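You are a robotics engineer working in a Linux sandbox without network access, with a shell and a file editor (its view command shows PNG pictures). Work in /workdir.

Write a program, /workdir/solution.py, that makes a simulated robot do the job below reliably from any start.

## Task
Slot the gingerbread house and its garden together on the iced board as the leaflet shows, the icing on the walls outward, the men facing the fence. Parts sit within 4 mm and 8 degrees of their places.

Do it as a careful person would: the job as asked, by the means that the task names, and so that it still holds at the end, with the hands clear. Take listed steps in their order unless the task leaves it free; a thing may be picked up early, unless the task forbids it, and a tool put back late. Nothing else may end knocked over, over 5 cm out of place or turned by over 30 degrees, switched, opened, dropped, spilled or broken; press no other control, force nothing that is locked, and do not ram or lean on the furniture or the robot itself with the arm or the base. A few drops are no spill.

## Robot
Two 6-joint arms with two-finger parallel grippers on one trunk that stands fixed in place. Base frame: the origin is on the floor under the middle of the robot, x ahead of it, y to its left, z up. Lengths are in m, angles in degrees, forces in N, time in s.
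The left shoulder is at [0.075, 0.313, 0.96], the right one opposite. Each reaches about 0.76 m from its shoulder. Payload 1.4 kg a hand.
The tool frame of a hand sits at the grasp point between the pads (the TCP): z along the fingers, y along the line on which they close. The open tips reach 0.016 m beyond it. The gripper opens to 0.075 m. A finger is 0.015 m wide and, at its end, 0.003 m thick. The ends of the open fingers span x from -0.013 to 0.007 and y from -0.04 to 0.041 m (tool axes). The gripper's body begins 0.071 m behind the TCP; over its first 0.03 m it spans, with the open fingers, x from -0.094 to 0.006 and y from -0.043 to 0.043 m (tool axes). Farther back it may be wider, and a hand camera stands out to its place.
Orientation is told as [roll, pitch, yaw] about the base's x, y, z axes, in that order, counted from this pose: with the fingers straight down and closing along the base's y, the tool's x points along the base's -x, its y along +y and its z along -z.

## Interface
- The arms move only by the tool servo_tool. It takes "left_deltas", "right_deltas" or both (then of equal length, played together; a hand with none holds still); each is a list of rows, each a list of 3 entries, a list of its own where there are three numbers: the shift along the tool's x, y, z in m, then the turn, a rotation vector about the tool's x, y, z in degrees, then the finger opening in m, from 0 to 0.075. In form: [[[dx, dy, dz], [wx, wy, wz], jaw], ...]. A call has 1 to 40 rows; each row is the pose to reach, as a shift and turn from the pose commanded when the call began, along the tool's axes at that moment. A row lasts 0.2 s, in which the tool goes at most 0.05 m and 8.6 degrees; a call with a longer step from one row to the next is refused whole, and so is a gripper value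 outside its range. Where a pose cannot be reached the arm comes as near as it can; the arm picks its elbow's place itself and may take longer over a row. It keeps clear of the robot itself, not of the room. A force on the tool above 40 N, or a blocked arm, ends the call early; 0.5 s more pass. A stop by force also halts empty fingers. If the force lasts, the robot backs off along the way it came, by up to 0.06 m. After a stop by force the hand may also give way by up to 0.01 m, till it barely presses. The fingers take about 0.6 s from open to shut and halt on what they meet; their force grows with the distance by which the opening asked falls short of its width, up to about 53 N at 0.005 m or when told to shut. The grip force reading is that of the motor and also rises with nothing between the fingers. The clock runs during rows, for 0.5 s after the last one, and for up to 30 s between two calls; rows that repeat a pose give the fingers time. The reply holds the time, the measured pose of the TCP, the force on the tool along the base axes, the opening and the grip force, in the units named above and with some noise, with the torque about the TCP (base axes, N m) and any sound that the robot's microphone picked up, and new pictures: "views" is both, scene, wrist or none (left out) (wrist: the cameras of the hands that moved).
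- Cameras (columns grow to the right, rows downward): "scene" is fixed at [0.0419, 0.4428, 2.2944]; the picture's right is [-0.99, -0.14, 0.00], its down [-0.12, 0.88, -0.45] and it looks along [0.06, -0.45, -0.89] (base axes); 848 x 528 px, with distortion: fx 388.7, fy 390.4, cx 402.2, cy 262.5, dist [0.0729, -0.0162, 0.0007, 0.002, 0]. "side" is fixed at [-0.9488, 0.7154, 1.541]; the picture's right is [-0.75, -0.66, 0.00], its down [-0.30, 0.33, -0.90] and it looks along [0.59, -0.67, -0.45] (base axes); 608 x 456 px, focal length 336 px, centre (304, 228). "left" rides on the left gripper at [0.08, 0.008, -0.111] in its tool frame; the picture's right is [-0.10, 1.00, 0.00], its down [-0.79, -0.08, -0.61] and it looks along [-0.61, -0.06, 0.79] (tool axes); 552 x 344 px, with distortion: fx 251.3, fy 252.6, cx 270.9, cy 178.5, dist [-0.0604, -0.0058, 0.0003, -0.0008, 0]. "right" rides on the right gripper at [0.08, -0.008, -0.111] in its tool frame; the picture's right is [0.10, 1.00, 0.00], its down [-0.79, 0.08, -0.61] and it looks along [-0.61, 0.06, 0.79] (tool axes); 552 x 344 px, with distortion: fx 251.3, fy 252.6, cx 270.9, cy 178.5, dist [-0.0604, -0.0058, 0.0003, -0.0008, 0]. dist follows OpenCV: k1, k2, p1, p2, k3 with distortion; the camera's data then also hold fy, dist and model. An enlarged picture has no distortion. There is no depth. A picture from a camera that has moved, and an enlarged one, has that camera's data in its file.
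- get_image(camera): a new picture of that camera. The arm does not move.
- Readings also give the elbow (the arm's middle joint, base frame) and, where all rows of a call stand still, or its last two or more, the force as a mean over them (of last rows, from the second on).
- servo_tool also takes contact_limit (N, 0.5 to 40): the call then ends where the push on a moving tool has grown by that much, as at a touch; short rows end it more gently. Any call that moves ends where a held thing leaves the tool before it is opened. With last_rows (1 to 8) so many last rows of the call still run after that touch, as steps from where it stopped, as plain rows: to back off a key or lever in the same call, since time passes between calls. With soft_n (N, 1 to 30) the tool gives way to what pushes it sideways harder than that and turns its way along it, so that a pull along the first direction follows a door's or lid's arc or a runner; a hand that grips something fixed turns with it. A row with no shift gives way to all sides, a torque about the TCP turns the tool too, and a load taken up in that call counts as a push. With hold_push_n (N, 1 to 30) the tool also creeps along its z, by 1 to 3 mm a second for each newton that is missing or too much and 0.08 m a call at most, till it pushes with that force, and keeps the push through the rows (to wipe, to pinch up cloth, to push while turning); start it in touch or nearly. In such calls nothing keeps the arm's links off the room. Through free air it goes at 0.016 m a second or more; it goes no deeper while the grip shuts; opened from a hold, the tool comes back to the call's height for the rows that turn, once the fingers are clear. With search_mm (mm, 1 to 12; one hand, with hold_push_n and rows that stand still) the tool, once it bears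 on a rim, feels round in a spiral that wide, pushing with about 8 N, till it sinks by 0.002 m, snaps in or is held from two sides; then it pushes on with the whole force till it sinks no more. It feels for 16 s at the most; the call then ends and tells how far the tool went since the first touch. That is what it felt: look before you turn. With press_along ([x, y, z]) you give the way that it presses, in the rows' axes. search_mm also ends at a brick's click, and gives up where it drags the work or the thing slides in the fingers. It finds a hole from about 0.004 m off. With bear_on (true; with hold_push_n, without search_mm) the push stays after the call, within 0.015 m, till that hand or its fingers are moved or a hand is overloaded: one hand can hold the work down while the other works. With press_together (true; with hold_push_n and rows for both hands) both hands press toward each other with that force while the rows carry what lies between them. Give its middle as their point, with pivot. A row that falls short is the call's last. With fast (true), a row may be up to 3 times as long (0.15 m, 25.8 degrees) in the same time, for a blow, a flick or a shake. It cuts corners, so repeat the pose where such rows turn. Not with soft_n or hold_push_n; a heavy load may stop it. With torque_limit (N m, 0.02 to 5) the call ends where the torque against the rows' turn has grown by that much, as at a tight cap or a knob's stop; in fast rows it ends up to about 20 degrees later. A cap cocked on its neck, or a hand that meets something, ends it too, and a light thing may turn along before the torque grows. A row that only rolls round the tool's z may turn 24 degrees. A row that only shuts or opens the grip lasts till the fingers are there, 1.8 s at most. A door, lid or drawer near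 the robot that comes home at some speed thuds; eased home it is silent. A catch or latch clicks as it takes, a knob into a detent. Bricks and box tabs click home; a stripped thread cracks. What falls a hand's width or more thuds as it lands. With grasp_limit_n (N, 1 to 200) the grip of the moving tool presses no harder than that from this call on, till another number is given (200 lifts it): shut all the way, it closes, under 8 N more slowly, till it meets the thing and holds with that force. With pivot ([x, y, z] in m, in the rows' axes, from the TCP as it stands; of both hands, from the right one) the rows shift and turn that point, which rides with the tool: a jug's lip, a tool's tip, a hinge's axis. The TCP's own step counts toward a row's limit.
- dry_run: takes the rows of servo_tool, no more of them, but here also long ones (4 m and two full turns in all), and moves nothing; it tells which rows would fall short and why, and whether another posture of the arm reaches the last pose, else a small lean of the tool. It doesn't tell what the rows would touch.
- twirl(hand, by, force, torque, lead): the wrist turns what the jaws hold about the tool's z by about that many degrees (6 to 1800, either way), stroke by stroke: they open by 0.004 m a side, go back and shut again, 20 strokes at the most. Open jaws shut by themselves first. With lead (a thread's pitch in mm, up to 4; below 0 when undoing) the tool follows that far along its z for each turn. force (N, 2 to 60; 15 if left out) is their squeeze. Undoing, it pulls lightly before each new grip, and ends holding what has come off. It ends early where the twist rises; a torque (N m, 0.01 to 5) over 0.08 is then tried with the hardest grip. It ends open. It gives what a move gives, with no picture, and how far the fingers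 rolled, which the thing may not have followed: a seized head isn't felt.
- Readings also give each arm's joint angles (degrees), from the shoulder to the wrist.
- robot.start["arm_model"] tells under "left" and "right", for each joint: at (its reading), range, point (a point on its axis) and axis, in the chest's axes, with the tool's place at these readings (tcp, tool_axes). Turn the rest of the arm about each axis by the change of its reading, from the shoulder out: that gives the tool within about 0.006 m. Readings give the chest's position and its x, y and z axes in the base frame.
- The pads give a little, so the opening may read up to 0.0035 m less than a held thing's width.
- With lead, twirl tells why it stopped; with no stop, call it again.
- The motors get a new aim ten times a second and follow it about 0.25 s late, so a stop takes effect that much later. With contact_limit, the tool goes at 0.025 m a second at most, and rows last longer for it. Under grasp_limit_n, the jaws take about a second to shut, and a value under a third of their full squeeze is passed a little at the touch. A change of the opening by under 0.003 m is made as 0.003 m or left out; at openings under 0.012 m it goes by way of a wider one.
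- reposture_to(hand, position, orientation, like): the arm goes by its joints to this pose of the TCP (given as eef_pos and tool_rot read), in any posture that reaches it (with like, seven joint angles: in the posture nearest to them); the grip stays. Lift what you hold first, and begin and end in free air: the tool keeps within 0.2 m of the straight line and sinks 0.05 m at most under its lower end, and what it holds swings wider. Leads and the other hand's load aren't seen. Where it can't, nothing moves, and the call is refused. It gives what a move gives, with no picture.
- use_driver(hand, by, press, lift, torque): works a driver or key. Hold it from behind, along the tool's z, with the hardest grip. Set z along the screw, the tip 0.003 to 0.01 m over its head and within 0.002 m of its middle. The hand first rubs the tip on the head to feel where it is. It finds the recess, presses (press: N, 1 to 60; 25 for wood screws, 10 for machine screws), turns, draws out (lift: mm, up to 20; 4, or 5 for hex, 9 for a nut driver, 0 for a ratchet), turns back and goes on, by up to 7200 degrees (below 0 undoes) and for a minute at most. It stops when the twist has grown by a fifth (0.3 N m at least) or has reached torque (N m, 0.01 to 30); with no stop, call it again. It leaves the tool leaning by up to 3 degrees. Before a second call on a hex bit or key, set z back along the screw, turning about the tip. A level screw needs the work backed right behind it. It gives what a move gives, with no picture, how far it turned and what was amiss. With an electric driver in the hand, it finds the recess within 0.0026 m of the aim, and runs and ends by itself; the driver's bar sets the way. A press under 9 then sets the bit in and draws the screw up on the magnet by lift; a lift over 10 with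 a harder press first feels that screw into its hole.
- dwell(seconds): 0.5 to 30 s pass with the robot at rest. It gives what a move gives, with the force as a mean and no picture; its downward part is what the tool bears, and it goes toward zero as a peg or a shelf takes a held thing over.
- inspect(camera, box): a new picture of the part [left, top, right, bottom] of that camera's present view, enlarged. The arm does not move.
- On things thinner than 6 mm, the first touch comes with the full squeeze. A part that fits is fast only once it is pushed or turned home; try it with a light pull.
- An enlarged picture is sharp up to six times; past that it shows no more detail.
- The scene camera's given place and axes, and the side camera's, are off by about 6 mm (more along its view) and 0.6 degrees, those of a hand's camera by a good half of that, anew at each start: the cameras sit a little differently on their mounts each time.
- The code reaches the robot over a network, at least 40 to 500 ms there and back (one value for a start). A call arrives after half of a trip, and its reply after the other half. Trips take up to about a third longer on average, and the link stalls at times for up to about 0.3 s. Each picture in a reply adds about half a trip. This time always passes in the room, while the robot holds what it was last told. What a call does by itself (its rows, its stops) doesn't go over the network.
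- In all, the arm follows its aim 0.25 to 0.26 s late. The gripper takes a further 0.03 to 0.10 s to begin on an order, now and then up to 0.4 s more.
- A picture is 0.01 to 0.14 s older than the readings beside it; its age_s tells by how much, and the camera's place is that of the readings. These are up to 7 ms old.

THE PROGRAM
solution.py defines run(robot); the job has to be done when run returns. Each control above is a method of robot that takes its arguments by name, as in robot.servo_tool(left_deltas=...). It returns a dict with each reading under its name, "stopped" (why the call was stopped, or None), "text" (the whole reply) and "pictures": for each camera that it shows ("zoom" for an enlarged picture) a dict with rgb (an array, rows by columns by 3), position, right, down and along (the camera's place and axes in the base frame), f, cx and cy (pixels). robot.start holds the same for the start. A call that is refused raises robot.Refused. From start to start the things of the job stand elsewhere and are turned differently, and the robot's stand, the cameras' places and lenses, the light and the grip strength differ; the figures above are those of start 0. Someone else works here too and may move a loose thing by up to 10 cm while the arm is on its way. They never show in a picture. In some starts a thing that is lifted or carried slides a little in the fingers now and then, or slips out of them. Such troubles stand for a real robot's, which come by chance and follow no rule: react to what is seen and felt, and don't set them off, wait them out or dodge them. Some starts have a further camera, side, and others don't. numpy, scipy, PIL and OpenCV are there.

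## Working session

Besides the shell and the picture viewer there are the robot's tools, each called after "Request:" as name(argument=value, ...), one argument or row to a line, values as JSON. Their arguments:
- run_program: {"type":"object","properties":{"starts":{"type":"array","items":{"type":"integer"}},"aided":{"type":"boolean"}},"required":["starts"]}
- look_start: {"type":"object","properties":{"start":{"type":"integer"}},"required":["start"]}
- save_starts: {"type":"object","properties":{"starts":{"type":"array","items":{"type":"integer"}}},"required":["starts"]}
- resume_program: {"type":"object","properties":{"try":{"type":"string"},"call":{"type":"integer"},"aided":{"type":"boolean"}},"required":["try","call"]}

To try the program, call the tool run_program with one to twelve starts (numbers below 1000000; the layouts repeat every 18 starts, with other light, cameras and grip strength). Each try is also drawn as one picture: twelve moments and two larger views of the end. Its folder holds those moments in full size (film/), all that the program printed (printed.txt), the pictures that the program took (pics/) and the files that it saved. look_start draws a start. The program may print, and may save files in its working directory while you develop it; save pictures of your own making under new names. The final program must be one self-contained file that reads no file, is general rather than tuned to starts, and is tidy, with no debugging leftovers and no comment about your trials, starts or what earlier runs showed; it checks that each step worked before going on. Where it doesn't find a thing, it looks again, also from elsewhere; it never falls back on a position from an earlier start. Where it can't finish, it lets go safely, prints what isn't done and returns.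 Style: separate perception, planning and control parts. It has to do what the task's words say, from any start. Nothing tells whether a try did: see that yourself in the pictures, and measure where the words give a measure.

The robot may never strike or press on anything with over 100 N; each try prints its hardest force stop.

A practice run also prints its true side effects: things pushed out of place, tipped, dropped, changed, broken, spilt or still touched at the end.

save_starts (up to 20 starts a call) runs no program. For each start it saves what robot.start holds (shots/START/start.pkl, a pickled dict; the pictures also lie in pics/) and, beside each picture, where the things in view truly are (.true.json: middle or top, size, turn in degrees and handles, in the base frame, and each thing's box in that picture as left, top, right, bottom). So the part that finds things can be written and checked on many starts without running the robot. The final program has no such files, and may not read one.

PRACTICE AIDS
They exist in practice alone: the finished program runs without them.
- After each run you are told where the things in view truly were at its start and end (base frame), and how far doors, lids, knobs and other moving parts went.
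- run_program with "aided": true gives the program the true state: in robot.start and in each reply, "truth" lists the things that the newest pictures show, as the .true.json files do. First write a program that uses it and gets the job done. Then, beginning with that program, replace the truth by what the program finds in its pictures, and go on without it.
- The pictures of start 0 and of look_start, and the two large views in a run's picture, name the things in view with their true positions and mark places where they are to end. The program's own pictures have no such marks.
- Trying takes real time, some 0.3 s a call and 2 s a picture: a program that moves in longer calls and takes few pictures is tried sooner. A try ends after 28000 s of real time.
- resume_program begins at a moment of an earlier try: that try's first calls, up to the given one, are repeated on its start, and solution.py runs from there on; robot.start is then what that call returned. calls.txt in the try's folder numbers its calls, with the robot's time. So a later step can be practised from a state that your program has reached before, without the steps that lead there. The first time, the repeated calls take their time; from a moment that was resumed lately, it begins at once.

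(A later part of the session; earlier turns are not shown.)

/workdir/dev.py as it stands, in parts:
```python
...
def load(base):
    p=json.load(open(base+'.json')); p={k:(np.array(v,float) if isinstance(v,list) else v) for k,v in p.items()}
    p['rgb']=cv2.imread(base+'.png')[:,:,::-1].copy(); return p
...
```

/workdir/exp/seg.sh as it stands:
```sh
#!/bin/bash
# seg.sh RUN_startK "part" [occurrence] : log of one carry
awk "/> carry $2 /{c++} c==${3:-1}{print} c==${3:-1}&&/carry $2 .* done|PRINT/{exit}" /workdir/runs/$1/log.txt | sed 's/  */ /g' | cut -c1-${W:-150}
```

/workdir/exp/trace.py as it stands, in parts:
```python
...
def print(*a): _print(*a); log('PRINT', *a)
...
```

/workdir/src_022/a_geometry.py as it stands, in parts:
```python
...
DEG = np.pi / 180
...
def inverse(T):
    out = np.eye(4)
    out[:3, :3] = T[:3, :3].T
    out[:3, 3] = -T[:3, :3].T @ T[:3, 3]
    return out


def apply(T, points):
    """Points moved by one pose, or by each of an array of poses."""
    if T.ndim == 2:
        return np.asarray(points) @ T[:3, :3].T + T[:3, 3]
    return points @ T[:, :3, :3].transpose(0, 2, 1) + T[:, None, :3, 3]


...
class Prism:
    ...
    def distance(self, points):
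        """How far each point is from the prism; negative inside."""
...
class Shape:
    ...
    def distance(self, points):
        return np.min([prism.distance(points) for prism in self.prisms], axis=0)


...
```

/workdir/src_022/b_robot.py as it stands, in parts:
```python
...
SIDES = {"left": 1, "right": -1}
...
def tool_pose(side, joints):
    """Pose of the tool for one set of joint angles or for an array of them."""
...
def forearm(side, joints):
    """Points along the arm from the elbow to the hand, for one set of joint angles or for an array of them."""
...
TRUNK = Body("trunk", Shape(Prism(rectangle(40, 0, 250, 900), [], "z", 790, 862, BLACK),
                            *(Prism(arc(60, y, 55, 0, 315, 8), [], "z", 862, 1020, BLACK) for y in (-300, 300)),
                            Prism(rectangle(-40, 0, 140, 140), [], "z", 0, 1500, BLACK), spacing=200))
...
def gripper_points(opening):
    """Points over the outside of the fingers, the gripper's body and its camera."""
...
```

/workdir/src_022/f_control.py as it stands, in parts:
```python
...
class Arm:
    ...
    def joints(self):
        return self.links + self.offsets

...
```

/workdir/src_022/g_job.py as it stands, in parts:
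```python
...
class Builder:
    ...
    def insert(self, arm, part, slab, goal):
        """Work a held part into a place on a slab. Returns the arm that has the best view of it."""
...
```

```bash
cd /workdir && cat src/g_job.py; cat exp/keep.py exp/e4.py exp/trace.py exp/snap.py
```

```text
# ======================================================================================
# The job
# ======================================================================================

class Builder:
    def __init__(self, robot):
        self.arms = {name: Arm(robot, name) for name in SIDES}
        self.world = World(self.arms)
        self.eyes, self.planner = Eyes(robot, self.world), Planner(self.world)
        self.parked, self.attempts = set(), dict.fromkeys(self.world.parts, 0)

    # ---- moving about ----

    def other(self, arm):
        return next(each for each in self.arms.values() if each is not arm)

    def move(self, arm, joints):
        self.parked.discard(arm)
        arm.back_out()
        arm.follow(self.planner.route(arm, arm.within_range(joints)))

    def park(self, arm):
        if arm not in self.parked:
            self.move(arm, arm.solve(pose(0.3, 0.42 * arm.side, ARM_BASE[2]) @ FINGERS_DOWN))
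            self.parked.add(arm)

    def travel(self, arm, joints):
        """Take an arm to joint angles, once the other arm is out of its way."""
        self.park(self.other(arm))
        self.move(arm, joints)

    def recover(self):
        """After a setback: note what has left the fingers, open them if they hold no part, and back out."""
        for arm in self.arms.values():
            if arm.load is not None and arm.opening < arm.load.kind.width - 0.0045:
                arm.load.hang_on(None)
                arm.load.found, arm.load = False, None
            if arm.load is None and arm.jaw == 0:
                arm.set_jaw(arm.opening + 0.006)
            arm.back_out()

    def persist(self, what, step, tries):
        """Do a step, and after a setback do it again. Returns whether it has worked."""
        for number in range(tries + 1):
            try:
                if number:
                    self.recover()
                if number < tries:
                    step()
                    return True
            except Setback as setback:
                print(f"{what}: {setback}")
        return False

    # ---- finding things ----

    def look_for(self, arm, points, distance, found, tries=4):
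        """Look at points from one side after another, till `found()` is true of the picture."""
        used = []
        for _ in range(tries):
            self.park(self.other(arm))
            self.move(arm, self.planner.choose_view(arm, self.eyes.latest[arm], points, distance, used=used))
            used.append(arm.camera.world[:3, 3])
            self.eyes.picture(arm)
            if found():
                return True
        return False

    def find_slab(self, arm, slab, reach=0.135, turn=36 * DEG):
        eyes, points = self.eyes, apply(slab.world, slab.shape.sparse)
        if not self.look_for(arm, points, 0.36, lambda: (slab.found and eyes.track(arm, slab))
                             or eyes.find(arm, slab, reach, turn)):
            raise Setback(f"the {slab.name} is nowhere to be seen")

    def find_loose(self, part):
        """Find a roof or the ridge stick, on or about its rack or in front of the board."""
        arm, world, eyes = self.arms[part.hand], self.world, self.eyes
        rack = world.racks[part.hand]
        front = apply(rack.world, np.array([45 * arm.side, -170, 0]) * MM)
        between = np.mean([apply(each.world, np.array([0, -190, 0]) * MM) for each in world.racks.values()], axis=0)
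        for centre, slab in ((front, rack), (between, world.board)):
            def found():
                eyes.track(arm, slab)
                return eyes.find_loose(arm, part, centre, 0.19)
            if self.look_for(arm, centre + box_points((-0.12, -0.15, 0), (0.12, 0.15, 0), 0.04), 0.34, found, 2):
                return
        raise Setback(f"the {part.name} is nowhere to be seen")

    def survey(self):
        world, eyes, board = self.world, self.eyes, self.world.board
        board.local = pose(0.43, 0, world.table + board.height)
        for arm in self.arms.values():
            eyes.calibrate(arm)
            if eyes.find(arm, board, *((0.06, 12 * DEG) if board.found else (0.18, np.pi))):
                eyes.balance_on_board(arm)
        for hand, arm in self.arms.items():
            self.find_slab(arm, board, 0.18, np.pi)
            eyes.balance_on_board(arm)
            rack = world.racks[hand]
            rack.local = pose(0.53, 0.35 * arm.side, world.table + rack.height, -90 * DEG)
            self.find_slab(arm, rack, 0.15)
            for part in world.parts:
                if part.hand == hand and part.lies:
                    if not eyes.find_loose(arm, part, apply(rack.world, np.array([45 * arm.side, -170, 0]) * MM), 0.19):
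                        self.find_loose(part)
        world.note_extent()

    def approach(self, arm, slab, target, above):
        """Go to a height over the pose `target()` and look at the slab. Returns if that pose is still the same."""
        before = target()
        self.travel(arm, arm.solve(shifted(before, UP * (above + 0.02))))
        if slab is not None and not self.eyes.locate(arm, slab):
            self.find_slab(arm, slab)
            self.travel(arm, arm.solve(shifted(target(), UP * (above + 0.02))))
        return np.abs(gap(before, target()) / spread(25, 8)).max() < 1

    @staticmethod
    def reach_in(arm, target, above, play):
        """Come down on a pose from straight above, with the finger tips within `play` of their way."""
        tips = np.array([[0, 0, 0.01]])
        arm.line(shifted(target, UP * above))
        arm.settle(shifted(target, UP * above), tips, play)
        arm.way_out = shifted(target, UP * above)
        arm.line(target, pace=0.007)
        arm.settle(target, tips, 0.0018)
        if arm.tool.world[2, 3] > target[2, 3] + 0.004:
            raise Setback("the fingers have met something")

    # ---- sliding the board and the racks ----

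    def slide(self, slab, way):
        """Pinch a slab and slide it along a way, or as far along it as one grip reaches."""
        for part in self.planner.in_the_way(slab, self.planner.stages(slab, way)):
            self.persist(part.name, lambda: self.stow(part), 2)
        arm, grip, width, opening, count = self.planner.choose_handle(slab, self.planner.stages(slab, way))
        arm.jaw = opening
        if not self.approach(arm, slab, lambda: slab.world @ grip, 0.035):
            raise Setback(f"the {slab.name} has been moved")
        self.reach_in(arm, slab.world @ grip, 0.035, (opening - width) / 3)
        arm.pinch(width, SLAB_GRIP_FORCE if width > THICK * MM else GRIP_FORCE)
        grip = inverse(slab.world) @ arm.tool.world
        try:
            arm.drag(self.planner.stages(slab, way)[1:count] @ grip)
        finally:
            now = arm.tool.world @ inverse(grip)
            slab.local = pose(*now[:2, 3], slab.world[2, 3], yaw_of(now))
            self.world.estimator.loosen(slab, 0.01, 4 * DEG)
        arm.set_jaw(opening)
        arm.way_out = shifted(arm.tool.world, UP * 0.055)
        arm.back_out()
        if not self.eyes.locate(arm, slab):
            self.find_slab(arm, slab)

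    def arrange(self, slab):
        """Slide a slab to where the arms reach all of it."""
        for _ in range(3):
            way = self.planner.working_place(slab)
            if way is not None:
                self.slide(slab, way)

    def restore(self, rack):
        """Slide a rack back to where it lay."""
        for _ in range(3):
            short = rack.lay_at[0, 3] - rack.world[0, 3]
            if short > 0.022:
                self.slide(rack, [shifted(rack.world, [short, 0, 0])])

    # ---- one part ----

    def pick(self, arm, part, slab, place):
        """Take a part from where it is, with a grip that suits a place on a slab. Returns that place as it suits."""
        eyes, kind = self.eyes, part.kind
        if not part.found:
            self.find_loose(part)
        choice = self.planner.choose_grip(arm, part, slab.world @ place @ kind.turns)
        if choice is None:
            raise Setback("no grip reaches it")
        _, grip, goal, arm.jaw = choice
        goal, above = inverse(slab.world) @ goal, self.planner.reach_down(part)
        if not self.approach(arm, part.parent, lambda: part.world @ grip, above):
            raise Setback("it has been moved")
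        if part.parent is None:
            eyes.picture(arm)
        if not (eyes.refit_loose(arm, part) if part.seat is None else eyes.refit_seated(arm, part, False)):
            part.found = part.seat is not None
            raise Setback("it is not where it was")
        target = part.world @ grip
        self.reach_in(arm, target, above, (arm.jaw - kind.width) / 4)
        arm.pinch(kind.width, kind.squeeze)
        off = gap(target, arm.tool.world) * [1, 0, 1, 0, 1, 0]
        lift = part.world[:3, 2] * (kind.rise + 0.01) if part.parent is self.world.board else UP * 0.045
        arm.load, arm.hold.local, part.seat, part.fitted = part, np.eye(4), None, False
        part.parent, part.local = arm.hold, inverse(grip @ from_step(off))
        arm.way_out = shifted(arm.tool.world, lift)
        arm.back_out()
        return goal

    def watch(self, arm, part, later):
        """Bring the other hand's camera to where it sees the held part from the side, clear of the holding hand
        now and at a later pose. Returns that arm, or None if there is no such place."""
        watcher, points = self.other(arm), apply(part.world, part.shape.sparse[::3])
        try:
            watcher.jaw = WIDE_OPEN
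            self.move(watcher, self.planner.choose_view(
                watcher, self.eyes.latest[watcher], points, 0.28, arm.tool.world[:3, 1],
                avoid=[Body("hand", GRIPPER, later)], backdrop=self.world.board))
        except Setback:
            return None
        return watcher

    def bring_over(self, seating):
        """Bring a held part over its place, and see how it sits in the fingers. The other hand's camera sees that
        best: at the place itself if the part faces it there, or else on the way. Returns that arm if it stays."""
        arm, part, board = seating.arm, seating.part, self.world.board
        height = part.kind.rise + 0.008
        faces = seating.slab is board and abs(seating.tool(0)[1, 1]) > 0.7
        if not faces:
            self.travel(arm, self.planner.choose_showing(arm))
            self.eyes.align(arm, self.watch(arm, part, arm.tool.world), part, board)
        seating.slant = self.planner.choose_slant(seating, seating.attempt)
        self.travel(arm, arm.solve(seating.start(height)))
        watcher = self.watch(arm, part, seating.tool(0)) if faces else None
        self.eyes.align(arm, watcher, part, seating.slab)
        if np.linalg.norm(gap(arm.tool.world, seating.start(height))[:3]) > 0.03:
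            raise Setback(f"the {seating.slab.name} has been moved")
        return watcher

    def insert(self, arm, part, slab, goal):
        """Work a held part into a place on a slab. Returns the arm that has the best view of it."""
        seating = Seating(arm, part, slab, goal, self.attempts[part])
        self.attempts[part] += 1
        watcher = self.bring_over(seating)
        if slab is self.world.board:
            seating.goal = shifted(goal, part.place()[:3, 3] - part.goal[:3, 3])
        arm.way_out = shifted(seating.start(part.kind.rise), UP * 0.005)
        seating.hover()
        if not seating.work_home():
            raise Setback("it does not go in")
        return watcher or arm

    def let_go(self, arm, part, slab):
        arm.set_jaw(part.kind.width + RELEASE)
        part.hang_on(slab)
        arm.load = None
        arm.way_out = shifted(arm.tool.world, part.world[:3, 2] * (self.planner.reach_down(part) + 0.015))
        arm.back_out()

    def check(self, arm, part):
        """Whether a picture shows the part in its seat."""
        if not (self.eyes.locate(arm, part.parent) and self.eyes.refit_seated(arm, part, True)):
            return False
        off = gap(part.seat, part.local)
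        return np.linalg.norm(off[:3]) < 0.0035 and np.linalg.norm(off[3:]) < 7 * DEG

    def carry(self, part, slab, place):
        """Take a part, unless it is in the hand already, and put it in a place on a slab."""
        arm = self.arms[part.hand]
        if arm.load is part:
            goal = self.planner.nearest_goal(arm, part, slab, place)
        else:
            goal = self.pick(arm, part, slab, place)
        viewer = self.insert(arm, part, slab, goal)
        self.let_go(arm, part, slab)
        part.local = part.seat = goal
        if not self.check(viewer, part):
            raise Setback("it does not sit in its place")
        part.fitted = slab is self.world.board
        if part.lies and not part.fitted:
            part.seat = None

    def stow(self, part):
        self.carry(part, self.world.racks[part.hand], part.home)

    # ---- the whole ----

    def build(self):
        world = self.world
        self.survey()
        for slab in world.slabs[::-1]:
            self.persist(slab.name, lambda: self.arrange(slab), 3)
        for part in world.parts:
            if not self.persist(part.name, lambda: self.carry(part, world.board, part.goal), 4):
                break
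        for rack in world.racks.values():
            self.persist(rack.name, lambda: self.restore(rack), 3)
        for arm in self.arms.values():
            self.park(arm)


def run(robot):
    Builder(robot).build()
def main(B):
    world = B.world
    B.survey()
    for slab in world.slabs[::-1]:
        B.persist(slab.name, lambda: B.arrange(slab), 3)
    for part in world.parts:
        if not B.persist(part.name, lambda: B.carry(part, world.board, part.goal), 3):
            arm = B.arms[part.hand]
            if arm.load is not None:
                if not B.persist('stow', lambda: B.stow(part), 1):
                    arm.set_jaw(0.03); part.hang_on(None); part.found = False; arm.load = None
    for arm in B.arms.values():
        B.park(arm)
_wh = Seating.work_home
def work_home(self):
    r = _wh(self)
    if self.part.shape is POST and self.slab.name == 'board' and self.height() < 0.009:
        for f in (3, 6, 10, 15, 22):
            self.push([(self.tool(self.height() - 0.002), -f * UP, 4)]); log('FIRM', f, '%.1f' % (self.height() / MM), DEV['reply'][self.arm.name + '_ft_force'])
        self.push([(self.tool(self.height()), 0 * UP, 4)]); log('FIRM', 0, '%.1f' % (self.height() / MM))
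        return True
    return r
Seating.work_home = work_home
def main(B):
    world = B.world
    B.survey()
    for slab in world.slabs[::-1]:
        B.persist(slab.name, lambda: B.arrange(slab), 3)
    for part in world.parts:
        if not B.persist(part.name, lambda: B.carry(part, world.board, part.goal), 3):
            arm = B.arms[part.hand]
            if arm.load is not None:
                if not B.persist('stow', lambda: B.stow(part), 1):
                    arm.set_jaw(0.03); part.hang_on(None); part.found = False; arm.load = None
    for arm in B.arms.values():
        B.park(arm)


# ---------- development tracing (not part of the final file) ----------
import time, traceback, pickle, os
np.set_printoptions(precision=1, suppress=True, linewidth=200)
LOG = open('log.txt', 'w', buffering=1); DEV = dict(t=0, n=0, B=None, goal=None, calls=0, depth=0)
_print = print
def log(*a): _print('%5.0f' % DEV['t'], ' ' * DEV['depth'], *a, file=LOG)
def mmdeg(s): return '[%s]' % ' '.join('%.1f' % v for v in np.r_[s[:3] / MM, s[3:] / DEG])
def overlay(pic, contours, name, k=2):
    im = cv2.resize(np.clip(pic.rgb, 0, 255).astype('u1'), None, fx=k, fy=k, interpolation=cv2.INTER_CUBIC)
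    for c in contours:
        if c.picture is pic and len(c.points):
            for p, m, s, cr in zip(c.pixels(), c.misfit(), c.strength, c.crease):
                col = ((0, 200, 255) if cr else (0, 255, 0)) if s > 0.1 and abs(m) < 1.3 else (255, 0, 255)
                cv2.circle(im, (int((p[0] * k - .5) * 16), int((p[1] * k - .5) * 16)), 16, col, -1, cv2.LINE_AA, 4)
    cv2.imwrite('o_%s.jpg' % name, im[:, :, ::-1], [1, 85])
def traced(cls, name, after=None, before=None):
    f = getattr(cls, name)
    def g(self, *a, **k):
        names = ' '.join(x.name for x in a if hasattr(x, 'name'))
        if before: log('>', name, names); before(self, *a)
        t = time.process_time(); DEV['depth'] += 1
        try: r = f(self, *a, **k)
        finally: DEV['depth'] -= 1
        if after:
            s = after(self, r, *a)
            if s is not None: log(name, names, s, '(%.1fs)' % (time.process_time() - t) if time.process_time() - t > .6 else '')
        return r
    setattr(cls, name, g)
_fit_init = Fit.__init__
def fit_init(self, pictures, *a, **k): _fit_init(self, pictures, *a, **k); DEV['fit'] = self; self.pictures = pictures; self.pic_list = pictures
Fit.__init__ = fit_init
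_enl = Eyes.enlarged
def enlarged(self, arm, points): DEV['zoom'] = _enl(self, arm, points); return DEV['zoom']
Eyes.enlarged = enlarged
def shot(arm, tag, extra=()):
    DEV['n'] += 1; B = DEV['B']; scene = B.world.scene(); z = DEV.get('zoom')
    for pic, end in ((B.eyes.latest[arm], ''), (z, '_z')):
        if pic is None or pic.camera is not arm.camera: continue
        cs = [Contour(pic, b, scene) for b in scene if b.shape is not GRIPPER]
        for c in cs: c.match(3)
        overlay(pic, cs, '%03d_%s%s' % (DEV['n'], tag, end))
        if end: DEV['zoom'] = None
    return '#%d' % DEV['n']
def err(arm):
    if arm.load is None or DEV['goal'] is None: return None
    return mmdeg(gap(DEV['slab'].world @ DEV['goal'], arm.load.world))
def slabs(s): return '%.3f %.3f %.1f' % (*s.world[:2, 3], yaw_of(s.world) / DEG)
_read = Arm.read
import re
def read(self, reply):
    if reply is not DEV.get('reply') and 'text' in reply:
        odd = [l for l in reply['text'].splitlines() if not re.match(r'(time_s|left_|right_|chest|picture|(left|right) joints allow|$)', l)]
        if odd and DEV['B']: log('TEXT', odd)
    _read(self, reply); DEV['t'] = reply['time_s']; DEV['calls'] += 1; DEV['reply'] = reply
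Arm.read = read
traced(Eyes, '_fit_slab', lambda s, r, *a: DEV.setdefault('q', []).append('%.2f' % r.score))
traced(Eyes, '_fit_lying', lambda s, r, *a: DEV.setdefault('q', []).append('%.2f' % r.score))
_best = best_of
def best_of(fits):
    f = _best(fits); DEV['best'] = f.score if f else 0; return f
def quals(): return ','.join(DEV.pop('q', []))
traced(Eyes, 'track', lambda s, r, arm, slab: '%s %s %s res %s' % (r, quals(), slabs(slab), mmdeg(to_step(arm.residual))) + ('' if r else shot(arm, 'track')))
traced(Eyes, 'find', lambda s, r, arm, slab, *a: '%s %s %s %s %s' % (r, quals(), slabs(slab), arm.offsets / DEG, shot(arm, 'find')))
traced(Eyes, 'find_loose', lambda s, r, arm, part, *a: '%s %s %s z%.3f %s' % (r, quals(), slabs(part), part.world[2, 3], shot(arm, 'loose')))
traced(Eyes, 'refit_loose', lambda s, r, arm, part: '%s %s>%.2f %s z%.3f tilt %.0f %s' % (r, quals(), DEV['best'], slabs(part), part.world[2, 3], np.arccos(min(1, abs(part.world[2, 2]))) / DEG, shot(arm, 'refit')))
traced(Eyes, 'refit_seated', lambda s, r, arm, part, c: '%s %.2f %s %s' % (r, DEV['best'], mmdeg(gap(part.seat, part.local)), shot(arm, 'refit')))
traced(Eyes, 'align', lambda s, r, arm, w, part, *a: '%.2f hold %s %s %s %s' % (r, mmdeg(to_step(arm.hold.local)), ' '.join(mmdeg(gap(p.seat, p.local)) for p in part.rests_on if p.fitted), shot(arm, 'align'), shot(w, 'watch') if w else ''))
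traced(Seating, 'enter', lambda s, r: 'corner %s aim %s' % (s.offset() / MM, s.aim[:2] / MM))
traced(Arm, 'push', lambda s, r, *a: err(s))
traced(Arm, 'line', lambda s, r, *a: err(s))
traced(Arm, 'set_jaw', lambda s, r, *a: '%.1f' % (s.opening / MM))
traced(Planner, 'choose_grip', lambda s, r, *a: r and 'score %.1f lean %.0f open %.0f' % (r[0], np.arcsin(r[1][2, 0]) / DEG, r[3] / MM))
traced(Planner, 'choose_view', lambda s, r, *a: '')
traced(Seating, 'work_home', lambda s, r: r, lambda s: None)
traced(Builder, 'insert', lambda s, r, *a: DEV.update(goal=None), lambda s, arm, part, slab, goal: DEV.update(goal=goal, slab=slab))
traced(Builder, 'carry', lambda s, r, *a: 'done', lambda s, *a: None)
traced(Builder, 'slide', lambda s, r, slab, way: slabs(slab), lambda s, slab, way: log('  from', slabs(slab), 'to', way[-1][:2, 3] * 1e3))
traced(Planner, 'choose_handle', lambda s, r, *a: '%s %s lean %.0f n %d' % (r[0].name, r[1][:3, 3] * 1e3, np.arcsin(r[1][2, 0]) / DEG, r[4]))
def print(*a): _print(*a); log('PRINT', *a)
SN = open('snaps.pkl', 'wb')
class Counted:
    def __init__(s, r): s.r, s.n, s.start, s.Refused = r, 0, r.start, r.Refused
    def __getattr__(s, name):
        def f(**k):
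            s.n += 1; r = getattr(s.r, name)(**k)
            if name in ('get_image', 'inspect'): DEV['pic'] = s.n; snap('pic', call=s.n, cam=k['camera'], zoom=name == 'inspect')
            return r
        return f
def snap(tag, **k): pickle.dump(dict(tag=tag, t=DEV['t'], n=DEV['n'], at=DEV['B'].eyes.robot.n, s=snap_take(DEV['B']), **k), SN); SN.flush()
traced(Builder, 'pick', None, lambda s, arm, part, *a: snap('pick', part=part.name))
def run(robot):
    robot = Counted(robot); B = DEV['B'] = Builder(robot); t0 = time.time()
    try: main(B)
    except Exception: log(traceback.format_exc()); print(traceback.format_exc().splitlines()[-1])
    print('t %.0f calls %d real %.0f cpu %.0f' % (DEV['t'], DEV['calls'], time.time() - t0, time.process_time()), 'fitted:', ''.join('01'[int(p.fitted)] for p in B.world.parts))
def main(B): B.build()
JL = []
_follow = Arm.follow
def follow(self, path):
    m0 = self.motors.copy(); j0 = self.joints.copy(); way = _follow(self, path)
    JL.append(dict(t=DEV['t'], h=self.name, m0=m0, m=self.motors.copy(), c=self.command.copy(), way=way, want=path[-1] - j0, miss=self.joints - path[-1], n=len(path), load=self.load is not None, lag=self.lag.copy()))
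    pickle.dump(JL, open('joints.pkl', 'wb')); return way
Arm.follow = follow
# ---------- development snapshots ----------
def snap_objects(B):
    W = B.world; A = list(B.arms.values())
    return [W, W.estimator, *W.slabs, *W.parts, *A, *(x for a in A for x in (a.tool, a.camera, a.hold))]
SNAP_KEYS = 'front back unseen state covariance local parent found fitted seat lay_at offsets residual play lag motors command jaw squeeze load way_out opening hand'.split()
def snap_take(B):
    O = snap_objects(B); ids = {id(o): i for i, o in enumerate(O)}
    enc = lambda v: ('ref', ids[id(v)]) if id(v) in ids else ('arr', v.tolist()) if isinstance(v, np.ndarray) else ('val', v if v is None or isinstance(v, (str, bool)) else float(v))
    return dict(o=[{k: enc(v) for k, v in vars(o).items() if k in SNAP_KEYS} for o in O], bal=[b.tolist() for b in B.eyes.balance.values()])
def snap_put(B, s):
    O = snap_objects(B)
    for o, d in zip(O, s['o']):
        for k, (t, v) in d.items(): setattr(o, k, O[v] if t == 'ref' else np.array(v) if t == 'arr' else v)
    for a, b in zip(B.arms.values(), s['bal']): B.eyes.balance[a] = np.array(b)
```

```bash
cd /workdir
ls runs/022_start3 | grep -v '^o_' ; cat exp/ins.py | head -40; python exp/ins.py 022 'gable|wall' | cut -c1-210
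```

```text
calls.txt
film
film.png
joints.pkl
log.txt
pics
printed.txt
snaps.pkl
solution.py
"one line per insertion: heights after each push"
import sys,re,glob
for run in sorted(glob.glob('/workdir/runs/%s*'%sys.argv[1])):
    print(run[-11:]); cur=None
    for l in open(run+'/log.txt'):
        m=re.search(r'> insert \w+ (.*) (board|left rack|right rack)',l)
        if m: cur=[m.group(1)+':']; on=False; continue
        if cur is None: continue
        if '> work_home' in l: on=True
        m=re.search(r'(push|line) +\[(.*?)\]',l)
        if m and on: v=m.group(2).split(); cur.append(('^' if m.group(1)=='line' else '')+'%.0f'%float(v[2])); last=m.group(2)
        if ' enter ' in l: cur[-1]='e'+cur[-1]
        m=re.search(r'work_home +(True|False)',l)
        if m:
            if len(sys.argv)<3 or re.search(sys.argv[2],cur[0]): print('  ',' '.join(cur),m.group(1)[0],'['+last+']')
            cur=None
022_start12
   door gable: e9 8 8 ^10 6 4 4 T [-7.0 -2.4 4.1 -0.6 1.4 -0.1]
   window gable: e7 6 4 4 T [-2.9 -0.4 4.0 -0.2 -0.3 0.0]
   left wall: e67 52 39 24 13 7 5 4 T [-1.3 5.3 4.0 0.5 0.4 -0.0]
   right wall: e63 50 36 33 33 ^35 31 29 29 ^33 30 28 28 ^32 29 26 26 ^30 27 26 26 F [12.3 1.6 26.3 0.7 -2.8 0.1]
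   right wall: e63 51 36 20 6 2 T [-4.2 -0.6 1.5 -0.1 0.3 0.0]
022_start14
   door gable: e9 8 8 ^11 9 9 ^19 ^20 e8 7 7 ^9 6 5 T [-3.2 0.3 4.9 -0.4 1.0 -0.0]
   window gable: e2 T [-5.9 4.7 1.6 0.8 0.8 -0.2]
   left wall: e66 54 42 30 18 12 9 9 ^12 7 7 6 ^10 5 5 4 T [-1.5 -1.9 4.1 0.2 -0.0 -0.1]
   right wall: e63 57 46 43 43 43 ^45 41 40 40 ^43 40 40 40 ^43 40 39 39 ^43 41 40 F [0.3 -1.6 40.4 0.2 -0.9 0.2]
   right wall: e64 50 39 24 11 2 T [-2.7 1.0 1.9 0.1 -0.2 0.0]
022_start17
   door gable: e10 9 9 ^20 ^22 e10 9 9 ^18 ^18 ^20 e9 6 5 T [-9.8 -2.4 5.0 -0.0 0.9 0.1]
   window gable: e1 T [-3.3 3.4 0.9 0.5 0.2 0.1]
   left wall: e66 51 37 22 6 0 T [2.9 -1.1 0.3 -0.5 -0.3 0.0]
   right wall: e67 54 41 27 22 10 6 6 6 ^10 7 6 6 T [2.5 1.4 5.8 -0.0 -0.2 0.0]
/022_start3
   door gable: e1 T [-2.6 -3.2 0.8 -0.7 0.4 0.1]
   window gable: e1 T [-3.3 1.7 0.6 0.4 0.4 0.0]
   left wall: e67 54 40 33 20 7 3 2 T [-0.2 2.0 1.9 -0.1 0.1 -0.0]
   right wall: e66 54 42 34 32 32 ^34 30 29 29 ^35 30 29 28 ^33 29 27 21 18 ^24 16 9 4 4 3 T [7.0 -0.2 3.4 0.7 -1.9 0.0]
/022_start9
```

```bash
cd /workdir && grep -h -n "TEXT\|PRINT" runs/022_start14/log.txt runs/022_start3/log.txt | cut -c1-330 | head -40
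```

```text
155:  305  PRINT right wall: it does not go in
192:  382       TEXT ["left hand out of reach, approached as far as the arm can: row 15 (row 15: the arm would meet the robot's body; short by 0.006 m and 1.0 degrees)"]
193:  386  PRINT door: the left arm stopped (it fell short)
204:  398       TEXT ["left hand out of reach, approached as far as the arm can: row 15 (row 15: the arm would meet the robot's body; short by 0.003 m and 0.0 degrees)"]
205:  402  PRINT door: the left arm stopped (it fell short)
216:  414       TEXT ["left hand out of reach, approached as far as the arm can: row 14 (row 14: the arm would meet the robot's body; short by 0.003 m and 0.0 degrees)"]
217:  418  PRINT door: the left arm stopped (it fell short)
262:  503  PRINT left roof: it does not sit in its place
268:  506  PRINT left roof: it is not where it was
274:  508  PRINT left roof: it is not where it was
299:  558  PRINT right roof: it does not sit in its place
305:  566  PRINT right roof: it is not where it was
311:  568  PRINT right roof: it is not where it was
314:  568  PRINT ridge stick: no grip reaches it
317:  568  PRINT ridge stick: no grip reaches it
320:  568  PRINT ridge stick: no grip reaches it
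471:  888  PRINT left post: it is not where it was
477:  889  PRINT left post: it is not where it was
483:  891  PRINT left post: it is not where it was
489:  898  PRINT right post: it is not where it was
495:  900  PRINT right post: it is not where it was
501:  901  PRINT right post: it is not where it was
502:  905  PRINT t 905 calls 374 real 1465 cpu 86 fitted: 1111000011111100
30:   57     TEXT ["right hand out of reach, approached as far as the arm can: row 29 (row 29: the arm would meet the robot's body; short by 0.012 m and 7.0 degrees)"]
31:   67   PRINT ridge stick: the right arm stopped (it fell short)
413:  855  PRINT left post: it is not where it was
419:  857  PRINT left post: it is not where it was
425:  859  PRINT left post: it is not where it was
431:  866  PRINT right post: it is not where it was
437:  868  PRINT right post: it is not where it was
443:  870  PRINT right post: it is not where it was
444:  874  PRINT t 874 calls 354 real 1328 cpu 68 fitted: 1111111111111100
```

```bash
cd /workdir && sed -n 184,196p runs/022_start14/log.txt | cut -c1-200; sed -n 24,32p runs/022_start3/log.txt | cut -c1-200; grep -n "" runs/022_start14/calls.txt | sed -n 1,3p | cut -c1-300; grep -l "meet the robot" runs/*/log.txt; grep -h -c "meet the robot" runs/02*/log.txt | tr '\n' ' '; cat exp/sim.py | head -70
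```

```text
  360    set_jaw  5.0 
  362   > insert left door board
  378    choose_view right  
  380     track right board True 0.89 0.351 -0.018 -73.5 res [-1.1 1.0 -1.6 0.1 -0.3 0.3] 
  380     track left board True 0.59,0.86 0.351 -0.018 -73.4 res [-0.2 -0.8 3.6 -0.3 0.0 0.1] 
  380    align left right door board 0.85 hold [1.0 -0.0 0.1 0.2 0.3 0.4]  #29 #30 (0.7s)
  382    line  [2.5 3.4 20.4 8.1 -9.6 -0.2] 
  382    > work_home 
  382       TEXT ["left hand out of reach, approached as far as the arm can: row 15 (row 15: the arm would meet the robot's body; short by 0.006 m and 1.0 degrees)"]
  386  PRINT door: the left arm stopped (it fell short)
  388  line  [2.4 4.2 29.2 8.1 -9.4 -0.1] 
  388  > carry door board
  388   > insert left door board
   57  find_loose right ridge stick True 0.72,0.18,0.19 0.256 -0.125 115.0 z0.747 #11 (1.1s)
   57  > slide board
   57    from 0.434 -0.008 -92.6 to [350. -27.]
   57   > carry ridge stick right rack
   57    > pick right ridge stick right rack
   57     choose_grip right ridge stick score 13.1 lean 0 open 36 
   57     TEXT ["right hand out of reach, approached as far as the arm can: row 29 (row 29: the arm would meet the robot's body; short by 0.012 m and 7.0 degrees)"]
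   67   PRINT ridge stick: the right arm stopped (it fell short)
   67   > carry ridge stick right rack
1:1 3.3 s reposture_to
2:2 6.3 s servo_tool
3:3 7.2 s reposture_to
runs/022_start14/log.txt
runs/022_start3/log.txt
0 0 0 0 0 0 0 0 0 3 0 1 0 0 0 0 0 0 0 0 0 0 0 0 0 0 0 "offline planning harness: perfect perception, exact motion"
import sys,os; sys.path.insert(0,'/workdir'); os.chdir('/workdir')
from lib import *
import time
np.set_printoptions(precision=1,suppress=True,linewidth=200)
def layout(n):
    T={}
    for f in glob.glob(f'shots/{n}/pics/*.true.json'):
        d=json.load(open(f)); d=d if isinstance(d,list) else d.get('things',d)
        for t in d: T[(t['name'],tuple(t['centre']))]=t
    return lambda nm:[t for (k,_),t in sorted(T.items(),key=lambda kv:-kv[0][1][1]) if k==nm]
V=int(os.environ.get('V',0)); S={}
def note(k,v,f=min): S['cur'][k]=f(S['cur'].get(k,v),v)
def follow(self,path):
    P=S['B'].planner; pts=P.hand_points(self); T=tool_pose(self.side,np.array(path))
    skip=[self.tool,self.load]+([] if S['travel'] else S['B'].world.slabs+[p for p in S['B'].world.parts if p is S.get('part') or self.load is not None])
    r=P.room(apply(T,pts),skip).min()*1e3
    if S['travel']: note('room',r)
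    note('marg',joint_margin(np.array(path)-self.offsets).min()); S['rows']+=len(path)+3
    self.motors=path[-1]-self.offsets; self.opening=self.jaw if self.jaw else self.opening; self.reckon(); return np.zeros(6)
Arm.follow=follow
def set_jaw(self,o,s=0): self.jaw=min(o,WIDE_OPEN); self.opening=self.jaw
Arm.set_jaw=set_jaw
def pinch(self,w,s=0): self.jaw=0; self.opening=w
Arm.pinch=pinch
_line=Arm.line
def line(self,*g,**k):
    r=_line(self,*g,**k); note('miss',np.linalg.norm(gap(g[-1],self.tool.world)[:3])*1e3,max); return r
Arm.line=line
def work_home(self): self.arm.line(self.tool(0)); return True
Seating.work_home=work_home
_move=Builder.move
def move(self,arm,j):
    arm.back_out(); S['travel']=True
    try: _move(self,arm,j)
    finally: S['travel']=False
Builder.move=move
for nm in('locate','align','track','picture'): setattr(Eyes,nm,lambda *a,**k:True)
Eyes.refit_seated=Eyes.refit_loose=lambda *a,**k:True
_cg=Planner.choose_grip
def cg(self,arm,part,goals):
    r=_cg(self,arm,part,goals); S['part']=part
    if r: S['cur']['score']=r[0]; S['cur']['lean']=np.arcsin(r[1][2,0])/DEG; S['cur']['open']=r[3]/MM
    return r
Planner.choose_grip=cg
_ch=Planner.choose_handle
def ch(self,slab,st):
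    r=_ch(self,slab,st); S['cur'].setdefault('h',[]).append('%s(%.0f,%.0f)t%.0f %d/%d'%(r[0].name[0],*r[1][:2,3]*1e3,np.arcsin(r[1][2,0])/DEG,r[4],len(st))); return r
Planner.choose_handle=ch
_cs=Planner.choose_slant
def cs(self,st,att):
    r=_cs(self,st,att); S['cur']['slants']=len({id(_cs(self,st,k)) for k in range(8)}); T=st.slanted(r,st.part.kind.entry)
    S['cur']['smarg']=st.arm.margin(st.arm.solve(T)); S['cur']['sroom']=self.room(apply(T,self.hand_points(st.arm)),[st.part,st.slab,*self.hands,*st.part.rests_on]).min()*1e3; return r
Planner.choose_slant=cs
_w=Builder.watch
def watch(self,arm,part,later):
    w=_w(self,arm,part,later)
    if w is None: S['cur']['NOWATCH']=1; return w
    eye=w.camera.world[:3,3]; pts=apply(part.world,part.shape.sparse); lens=self.eyes.latest[w]
    S['cur']['face']=abs(unit(pts.mean(0)-eye)@arm.tool.world[:3,1])*100
    sc=[b for b in self.world.scene() if b is not part and b is not w.tool]
    S['cur']['vis']=(lens.shows(lens.project(pts))&~hidden(eye,pts,sc)).mean()*100
    return w
Builder.watch=watch
_p=Builder.persist
def persist(self,what,step,tries):
    old=S['cur']; S['cur']=c={}; t=time.process_time(); r=_p(self,what,step,1); S['cur']=old
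    bad=not r or c.get('room',9)<3 or c.get('marg',9)<2.9 or c.get('miss',0)>2 or 'NOWATCH' in c or c.get('vis',99)<40 or c.get('score',9)<3 or c.get('smarg',9)<3 or c.get('sroom',9)<1
    if c and(V or bad or 'h' in c): print('  %-13s'%what,'' if r else 'FAILED',' '.join('%s %s'%(k,v if k=='h' else '%.0f'%v) for k,v in c.items()),'%.0fs'%(time.process_time()-t))
    if not r:
```

```bash
cd /workdir && cat > /tmp/q.py <<'E'
import sys,pickle; sys.path.insert(0,'/workdir')
from lib import *
np.set_printoptions(precision=3,suppress=True,linewidth=200)
# how near the robot's own body does the gripper come, at read poses, in all runs
for run,ts in(('022_start14',(386,402,418)),('022_start3',(67,))):
    J=pickle.load(open(f'/workdir/runs/{run}/joints.pkl','rb'))
    for t in ts:
        j=[x for x in J if x['t']<=t+.6][-1]; k=[x for x in J if x['t']>t+.6][0]
        for m in (j['m'],k['m0']):
            T=tool_pose(SIDES[k['h']],m); P=apply(T,gripper_points(0.01)); d=TRUNK.shape.distance(P); F=forearm(SIDES[k['h']],m)
            print(run,t,k['h'],(m/DEG).round(0),T[:3,3],'grip %.3f'%d.min(),apply(inverse(T),P[d.argmin()]),P[d.argmin()],'wrist',F[-2],F[-1])
rows=[]
for f in glob.glob('/workdir/runs/02[0-2]*/joints.pkl'):
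    for x in pickle.load(open(f,'rb')):
        T=tool_pose(SIDES[x['h']],x['c']); P=apply(T,gripper_points(0.01)[::3]); d=TRUNK.shape.distance(P); rows.append((d.min(),f[14:25],x['t'],x['h'],(x['c']/DEG).round(0),P[d.argmin()]))
rows.sort(key=lambda r:r[0])
for r in rows[:14]: print('%.3f'%r[0],*r[1:])
E
python /tmp/q.py
```

```text
022_start14 386 left [ 74.  49.  85.  48. 132. -97.] [ 0.315 -0.08   0.834] grip 0.002 [-0.094 -0.045 -0.11 ] [ 0.167 -0.065  0.861] wrist [ 0.178 -0.122  1.003] [ 0.177 -0.118  0.929]
022_start14 386 left [ 75.  51.  83.  48. 131. -96.] [ 0.313 -0.086  0.824] grip -0.000 [-0.094 -0.045 -0.11 ] [ 0.165 -0.071  0.851] wrist [ 0.177 -0.127  0.994] [ 0.176 -0.123  0.92 ]
022_start14 402 left [ 74.  49.  85.  48. 132. -97.] [ 0.317 -0.081  0.835] grip 0.004 [-0.094 -0.045 -0.11 ] [ 0.169 -0.065  0.86 ] wrist [ 0.18  -0.121  1.003] [ 0.179 -0.118  0.93 ]
022_start14 402 left [ 75.  51.  84.  47. 131. -97.] [ 0.313 -0.086  0.824] grip -0.000 [-0.094 -0.045 -0.11 ] [ 0.165 -0.07   0.851] wrist [ 0.176 -0.125  0.994] [ 0.175 -0.122  0.92 ]
022_start14 418 left [ 74.  50.  85.  48. 132. -97.] [ 0.316 -0.081  0.833] grip 0.002 [-0.094 -0.045 -0.11 ] [ 0.167 -0.065  0.859] wrist [ 0.178 -0.121  1.002] [ 0.177 -0.118  0.928]
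022_start14 418 left [ 75.  51.  84.  48. 132. -97.] [ 0.313 -0.086  0.824] grip -0.001 [-0.094 -0.045 -0.11 ] [ 0.164 -0.07   0.85 ] wrist [ 0.176 -0.126  0.993] [ 0.175 -0.123  0.919]
022_start3 67 right [41. 12. 94. 73. 77. 75.] [ 0.248 -0.03   0.983] grip 0.124 [ 0.108 -0.032 -0.098] [ 0.154 -0.017  1.099] wrist [ 0.304 -0.085  1.21 ] [ 0.306 -0.084  1.136]
022_start3 67 right [ 50.  18. 128.  35.  89. -61.] [ 0.257 -0.117  0.801] grip 0.021 [-0.094  0.045 -0.07 ] [ 0.182 -0.047  0.873] wrist [ 0.246 -0.077  1.042] [ 0.245 -0.077  0.968]
-0.006 020_start4/ 101.6 right [ 49.  32. 111.  34.  99.  47.] [ 0.157 -0.008  0.856]
-0.003 022_start14 413.4 left [ 75.  51.  86.  47. 131. -96.] [ 0.162 -0.062  0.848]
-0.002 022_start14 382.3 left [ 75.  51.  84.  49. 131. -96.] [ 0.163 -0.068  0.856]
-0.001 020_start4/ 103.4 right [ 46.  32. 111.  32.  96.  36.] [ 0.164 -0.037  0.861]
-0.001 021_start15 517.3 right [ 21.  20. 136.  22.  88.  20.] [ 0.159 -0.236  0.861]
0.000 022_start3/ 71.5 right [ 52.  23. 132.  27.  88. -66.] [ 0.165 -0.057  0.841]
0.001 021_start1/ 500.1 right [ 19.  13. 144.  19.  93. -24.] [ 0.157 -0.304  0.863]
0.003 020_start4/ 99.8 right [ 48.  35. 107.  36.  98.  46.] [0.168 0.001 0.86 ]
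0.004 021_start1/ 1275.8 right [ 56.  17. 130.  30.  93. -84.] [ 0.159 -0.063  0.866]
0.004 021_start1/ 1300.5 right [ 56.  17. 130.  29.  92. -84.] [ 0.157 -0.063  0.866]
0.004 022_start3/ 73.0 right [ 51.  26. 133.  23.  88. -68.] [ 0.169 -0.061  0.824]
0.004 021_start14 323.7 left [  71.   38.  109.   20.  123. -101.] [ 0.169 -0.029  0.843]
0.004 022_start14 397.3 left [ 74.  51.  86.  47. 133. -98.] [ 0.169 -0.06   0.849]
0.004 021_start1/ 501.3 right [ 18.  11. 143.  19.  92. -25.] [ 0.164 -0.304  0.866]
```

```bash
cd /workdir && python exp/ins.py 022 'tree|man|door$|door:|stick|fence|roof' | cut -c1-170; grep -h "PRINT" runs/022_start12/log.txt runs/022_start17/log.txt | cut -c1-120 | uniq -f2 | head -40
```

```text
022_start12
   door: e3 T [0.7 -2.2 2.7 -0.3 0.1 -0.3]
   left roof: 8 6 5 T [-1.4 -7.4 5.2 -1.8 -0.0 -0.3]
   right roof: 7 -1 T [0.6 2.6 -0.8 0.4 -0.0 0.0]
   ridge stick: 3 T [-1.5 -0.1 3.0 -0.0 0.4 -0.0]
   short tree: e17 16 16 ^19 ^21 e17 16 16 ^20 e17 16 16 ^21 e17 16 16 ^20 e17 16 16 F [-1.0 -1.5 15.5 0.3 -0.6 0.0]
   short tree: e17 16 16 ^22 ^21 e17 16 16 ^22 ^20 e16 16 16 ^21 e17 16 16 ^21 e16 16 16 F [9.0 6.0 15.7 0.6 -2.7 -0.7]
   short tree: e18 17 17 ^21 ^20 e18 17 16 ^20 e17 16 16 ^20 e17 16 16 ^20 e17 16 16 F [5.6 3.9 16.4 1.6 -2.0 -0.2]
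   short tree: e12 11 10 ^21 ^21 e12 11 11 ^20 ^21 e5 0 T [-3.3 2.7 0.5 0.3 -0.2 0.2]
   tall tree: 48 38 23 8 5 4 T [0.9 -0.1 3.7 0.1 -0.3 0.0]
   left man: e4 -1 T [-0.7 -2.4 -0.7 -0.2 0.0 -0.0]
   right man: e2 T [-1.1 -2.2 1.9 -0.6 -0.0 0.0]
   left fence: e9 7 7 ^12 7 7 7 ^11 8 8 8 ^20 e8 7 7 ^10 7 8 F [-6.2 -4.1 7.5 -0.1 0.6 0.0]
   left fence: e5 -2 T [-0.3 0.4 -2.0 0.0 -0.1 -0.2]
   right fence: e9 7 7 ^13 e9 7 1 T [-1.7 -1.3 1.1 0.3 -0.1 -0.2]
022_start14
   door: e6 -1 T [-0.2 -1.2 -0.8 -0.1 -0.3 0.2]
   left roof: 7 4 4 T [-3.1 -5.0 3.8 -1.3 0.4 -0.2]
   right roof: 8 5 4 4 T [1.1 0.7 3.6 0.3 0.0 -0.3]
   short tree: e6 2 T [-0.8 -1.6 2.4 -0.3 0.1 -0.0]
   tall tree: 46 33 19 4 -2 T [-0.9 -2.0 -1.9 -0.0 0.0 -0.0]
   left man: e5 0 T [0.3 -1.7 0.3 0.1 -0.0 -0.1]
   right man: e4 0 T [-1.4 -0.3 0.1 -0.1 0.4 0.2]
   left fence: e5 1 T [-1.0 -1.0 0.9 0.0 -0.2 0.0]
   right fence: e7 6 5 T [-2.6 -1.7 5.3 0.2 -0.1 0.0]
022_start17
   ridge stick: -0 T [-1.3 -0.0 -0.4 -0.0 0.0 0.0]
   door: e6 1 T [0.6 1.5 1.2 0.1 0.1 -0.1]
   left roof: 11 7 6 6 T [-2.2 -1.6 5.6 -0.2 0.2 0.3]
   right roof: 9 4 1 T [0.4 1.1 1.2 0.3 0.2 -0.1]
   short tree: e4 -0 T [-1.3 0.7 -0.3 -0.0 -0.1 -0.0]
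   tall tree: 48 34 22 10 -0 T [0.5 -0.2 -0.5 0.1 -0.2 0.0]
   left man: e4 1 T [-0.9 -1.3 1.1 -0.1 0.2 0.3]
   right man: e26 25 26 ^27 ^27 ^27 e26 25 25 ^26 ^26 ^26 e26 25 25 ^26 ^26 ^26 e26 25 25 ^26 ^26 ^26 e25 25 25 F [-14.0 5.8 24.6 1.6 2.6 -0.1]
   right man: e3 1 T [3.9 2.5 1.1 0.2 0.6 -0.2]
   right fence: e0 T [2.4 0.4 0.3 -1.3 0.3 -0.5]
/022_start3
   ridge stick: -0 T [-2.6 0.5 -0.1 -0.2 0.5 -0.1]
   door: e3 -0 T [1.6 2.0 -0.3 -0.1 -0.1 -0.1]
   left roof: 7 5 4 T [-1.5 -5.2 3.5 -1.4 -0.1 -0.0]
   right roof: 10 1 T [1.0 3.1 1.2 0.4 0.1 -0.2]
   ridge stick: 1 T [-1.0 -1.1 0.6 -0.2 0.3 0.2]
   short tree: e6 -0 T [-0.5 -0.8 -0.5 -0.3 -0.2 0.0]
   tall tree: 48 38 23 11 -1 T [-0.2 -0.2 -0.8 -0.2 0.2 0.1]
   left man: e6 -1 T [-0.5 -2.5 -0.6 0.0 -0.1 0.0]
   right man: e5 1 T [-0.0 0.1 0.9 0.1 0.1 0.1]
   left fence: e5 -0 T [1.4 -0.4 -0.2 0.1 -0.3 0.0]
   right fence: e11 5 4 4 T [-1.0 -0.6 4.2 -0.2 0.7 -0.2]
/022_start9
   62  PRINT board: the fingers have met something
  328  PRINT right wall: it does not go in
  450  PRINT left roof: it does not sit in its place
  466  PRINT left roof: it is not where it was
  565  PRINT ridge stick: it does not sit in its place
  580  PRINT ridge stick: it is not where it was
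  679  PRINT short tree: it does not go in
 1118  PRINT left fence: it does not go in
 1226  PRINT left post: it is not where it was
 1238  PRINT right post: it is not where it was
 1246  PRINT t 1246 calls 505 real 2502 cpu 124 fitted: 1111101001111100
  150  PRINT board: the fingers have met something
  153  PRINT board: the board has been moved
  505  PRINT left roof: it does not sit in its place
  510  PRINT left roof: it is not where it was
  572  PRINT ridge stick: the fingers shut to 17 mm instead of 12
  837  PRINT right man: it does not go in
  890  PRINT left fence: the left arm stopped (stopped in row 5 (left hand): the held thing left the tool; the commanded
  913  PRINT left fence: the left fence is nowhere to be seen
 1000  PRINT left post: it is not where it was
 1010  PRINT right post: it is not where it was
 1017  PRINT t 1017 calls 453 real 1617 cpu 93 fitted: 1111101011110100
```

```bash
cd /workdir && exp/seg.sh 022_start12 "short tree" 1 | cut -c1-170 | head -16; echo; exp/seg.sh 022_start17 "right man" 1 | cut -c1-170 | head -18; exp/seg.sh 022_start17 "right man" 2 | cut -c1-170 | head -10
```

```text
 590 > carry short tree board
 590 > pick left short tree board
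 590 choose_grip left short tree score 11.7 lean -25 open 31 
 599 track left left rack True 0.87 0.464 0.320 -91.9 res [-0.1 -0.6 -1.0 -0.2 -0.6 -0.0] 
 599 refit_seated left short tree True 0.84 [0.0 0.1 0.0 -0.0 0.0 -0.1] #63 
 607 set_jaw 4.9 
 609 > insert left short tree board
 614 choose_view right 
 617 track right board True 0.76,0.76,0.77 0.354 -0.026 -72.5 res [1.5 1.1 -0.3 0.1 -0.1 -0.1] (0.6s)
 617 track left board True 0.68,0.68,0.69 0.354 -0.026 -72.5 res [2.0 -0.6 0.0 -0.6 -0.2 -0.1] (0.7s)
 617 align left right short tree board 0.64 hold [-0.5 0.6 0.0 -0.5 -0.0 0.4] #64 #65 (1.7s)
 629 track left board True 0.72,0.72,0.70 0.354 -0.026 -72.5 res [0.6 -0.9 0.2 -0.4 -0.2 -0.2] 
 629 align left short tree board 0.42 hold [-0.5 0.7 0.0 -0.3 -0.0 0.4] #66 (0.7s)
 631 line [1.3 1.9 20.3 7.8 -8.1 0.2] 
 631 > work_home 
 636 push [6.1 3.2 17.2 0.5 -1.5 0.1] 

 742 > carry right man board
 742 > pick right right man board
 742 choose_grip right right man score 15.7 lean 0 open 31 
 751 track right right rack True 0.88 0.509 -0.350 -88.2 res [-0.3 0.7 -0.4 -0.0 0.3 0.1] 
 751 refit_seated right right man True 0.84 [0.0 0.1 0.0 -0.6 0.0 0.0] #67 
 758 set_jaw 5.5 
 761 > insert right right man board
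 765 choose_view left 
 768 track left board True 0.62,0.63,0.62 0.340 -0.011 -73.2 res [-0.7 -1.8 0.4 -0.2 0.2 0.1] (0.6s)
 768 track right board True 0.86 0.340 -0.011 -73.2 res [1.3 0.2 -0.2 0.2 0.2 -0.1] 
 768 align right left right man board 0.69 hold [-0.5 -0.1 -0.6 -0.9 -0.2 0.1] #68 #69 (1.3s)
 778 track right board True 0.86 0.340 -0.011 -73.2 res [1.3 1.5 -0.5 0.1 0.1 0.2] 
 778 align right right man board 0.49 hold [-0.5 -0.2 -0.6 -0.7 -0.2 0.1] #70 
 780 line [1.5 8.4 28.9 8.8 -7.0 -0.2] 
 781 line [1.4 8.4 28.8 8.8 -7.0 -0.2] 
 782 line [1.2 8.7 28.9 8.9 -7.4 -0.3] 
 782 > work_home 
 787 push [-8.6 12.0 25.9 2.6 2.0 -0.1] 
 839 > carry right man board
 839 > insert right right man board
 844 choose_view left 
 848 track left board True 0.62,0.62,0.64 0.340 -0.011 -73.2 res [-1.5 -1.6 0.4 -0.2 0.3 0.0] (0.7s)
 848 track right board True 0.86 0.340 -0.011 -73.2 res [0.1 0.7 0.3 0.0 -0.0 0.0] 
 848 align right left right man board 0.68 hold [1.8 -0.5 11.4 -1.4 6.3 -0.5] #71 #72 (1.4s)
 858 track right board True 0.93 0.340 -0.011 -73.2 res [0.8 1.8 -0.3 -0.4 0.0 0.3] 
 858 align right right man board 0.68 hold [1.9 -0.6 11.4 -1.4 6.3 -0.7] #73 
 859 line [-1.5 -7.4 15.3 -8.8 7.6 0.1] 
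 860 line [-1.7 -4.5 19.4 -8.5 7.6 -0.2] 
```

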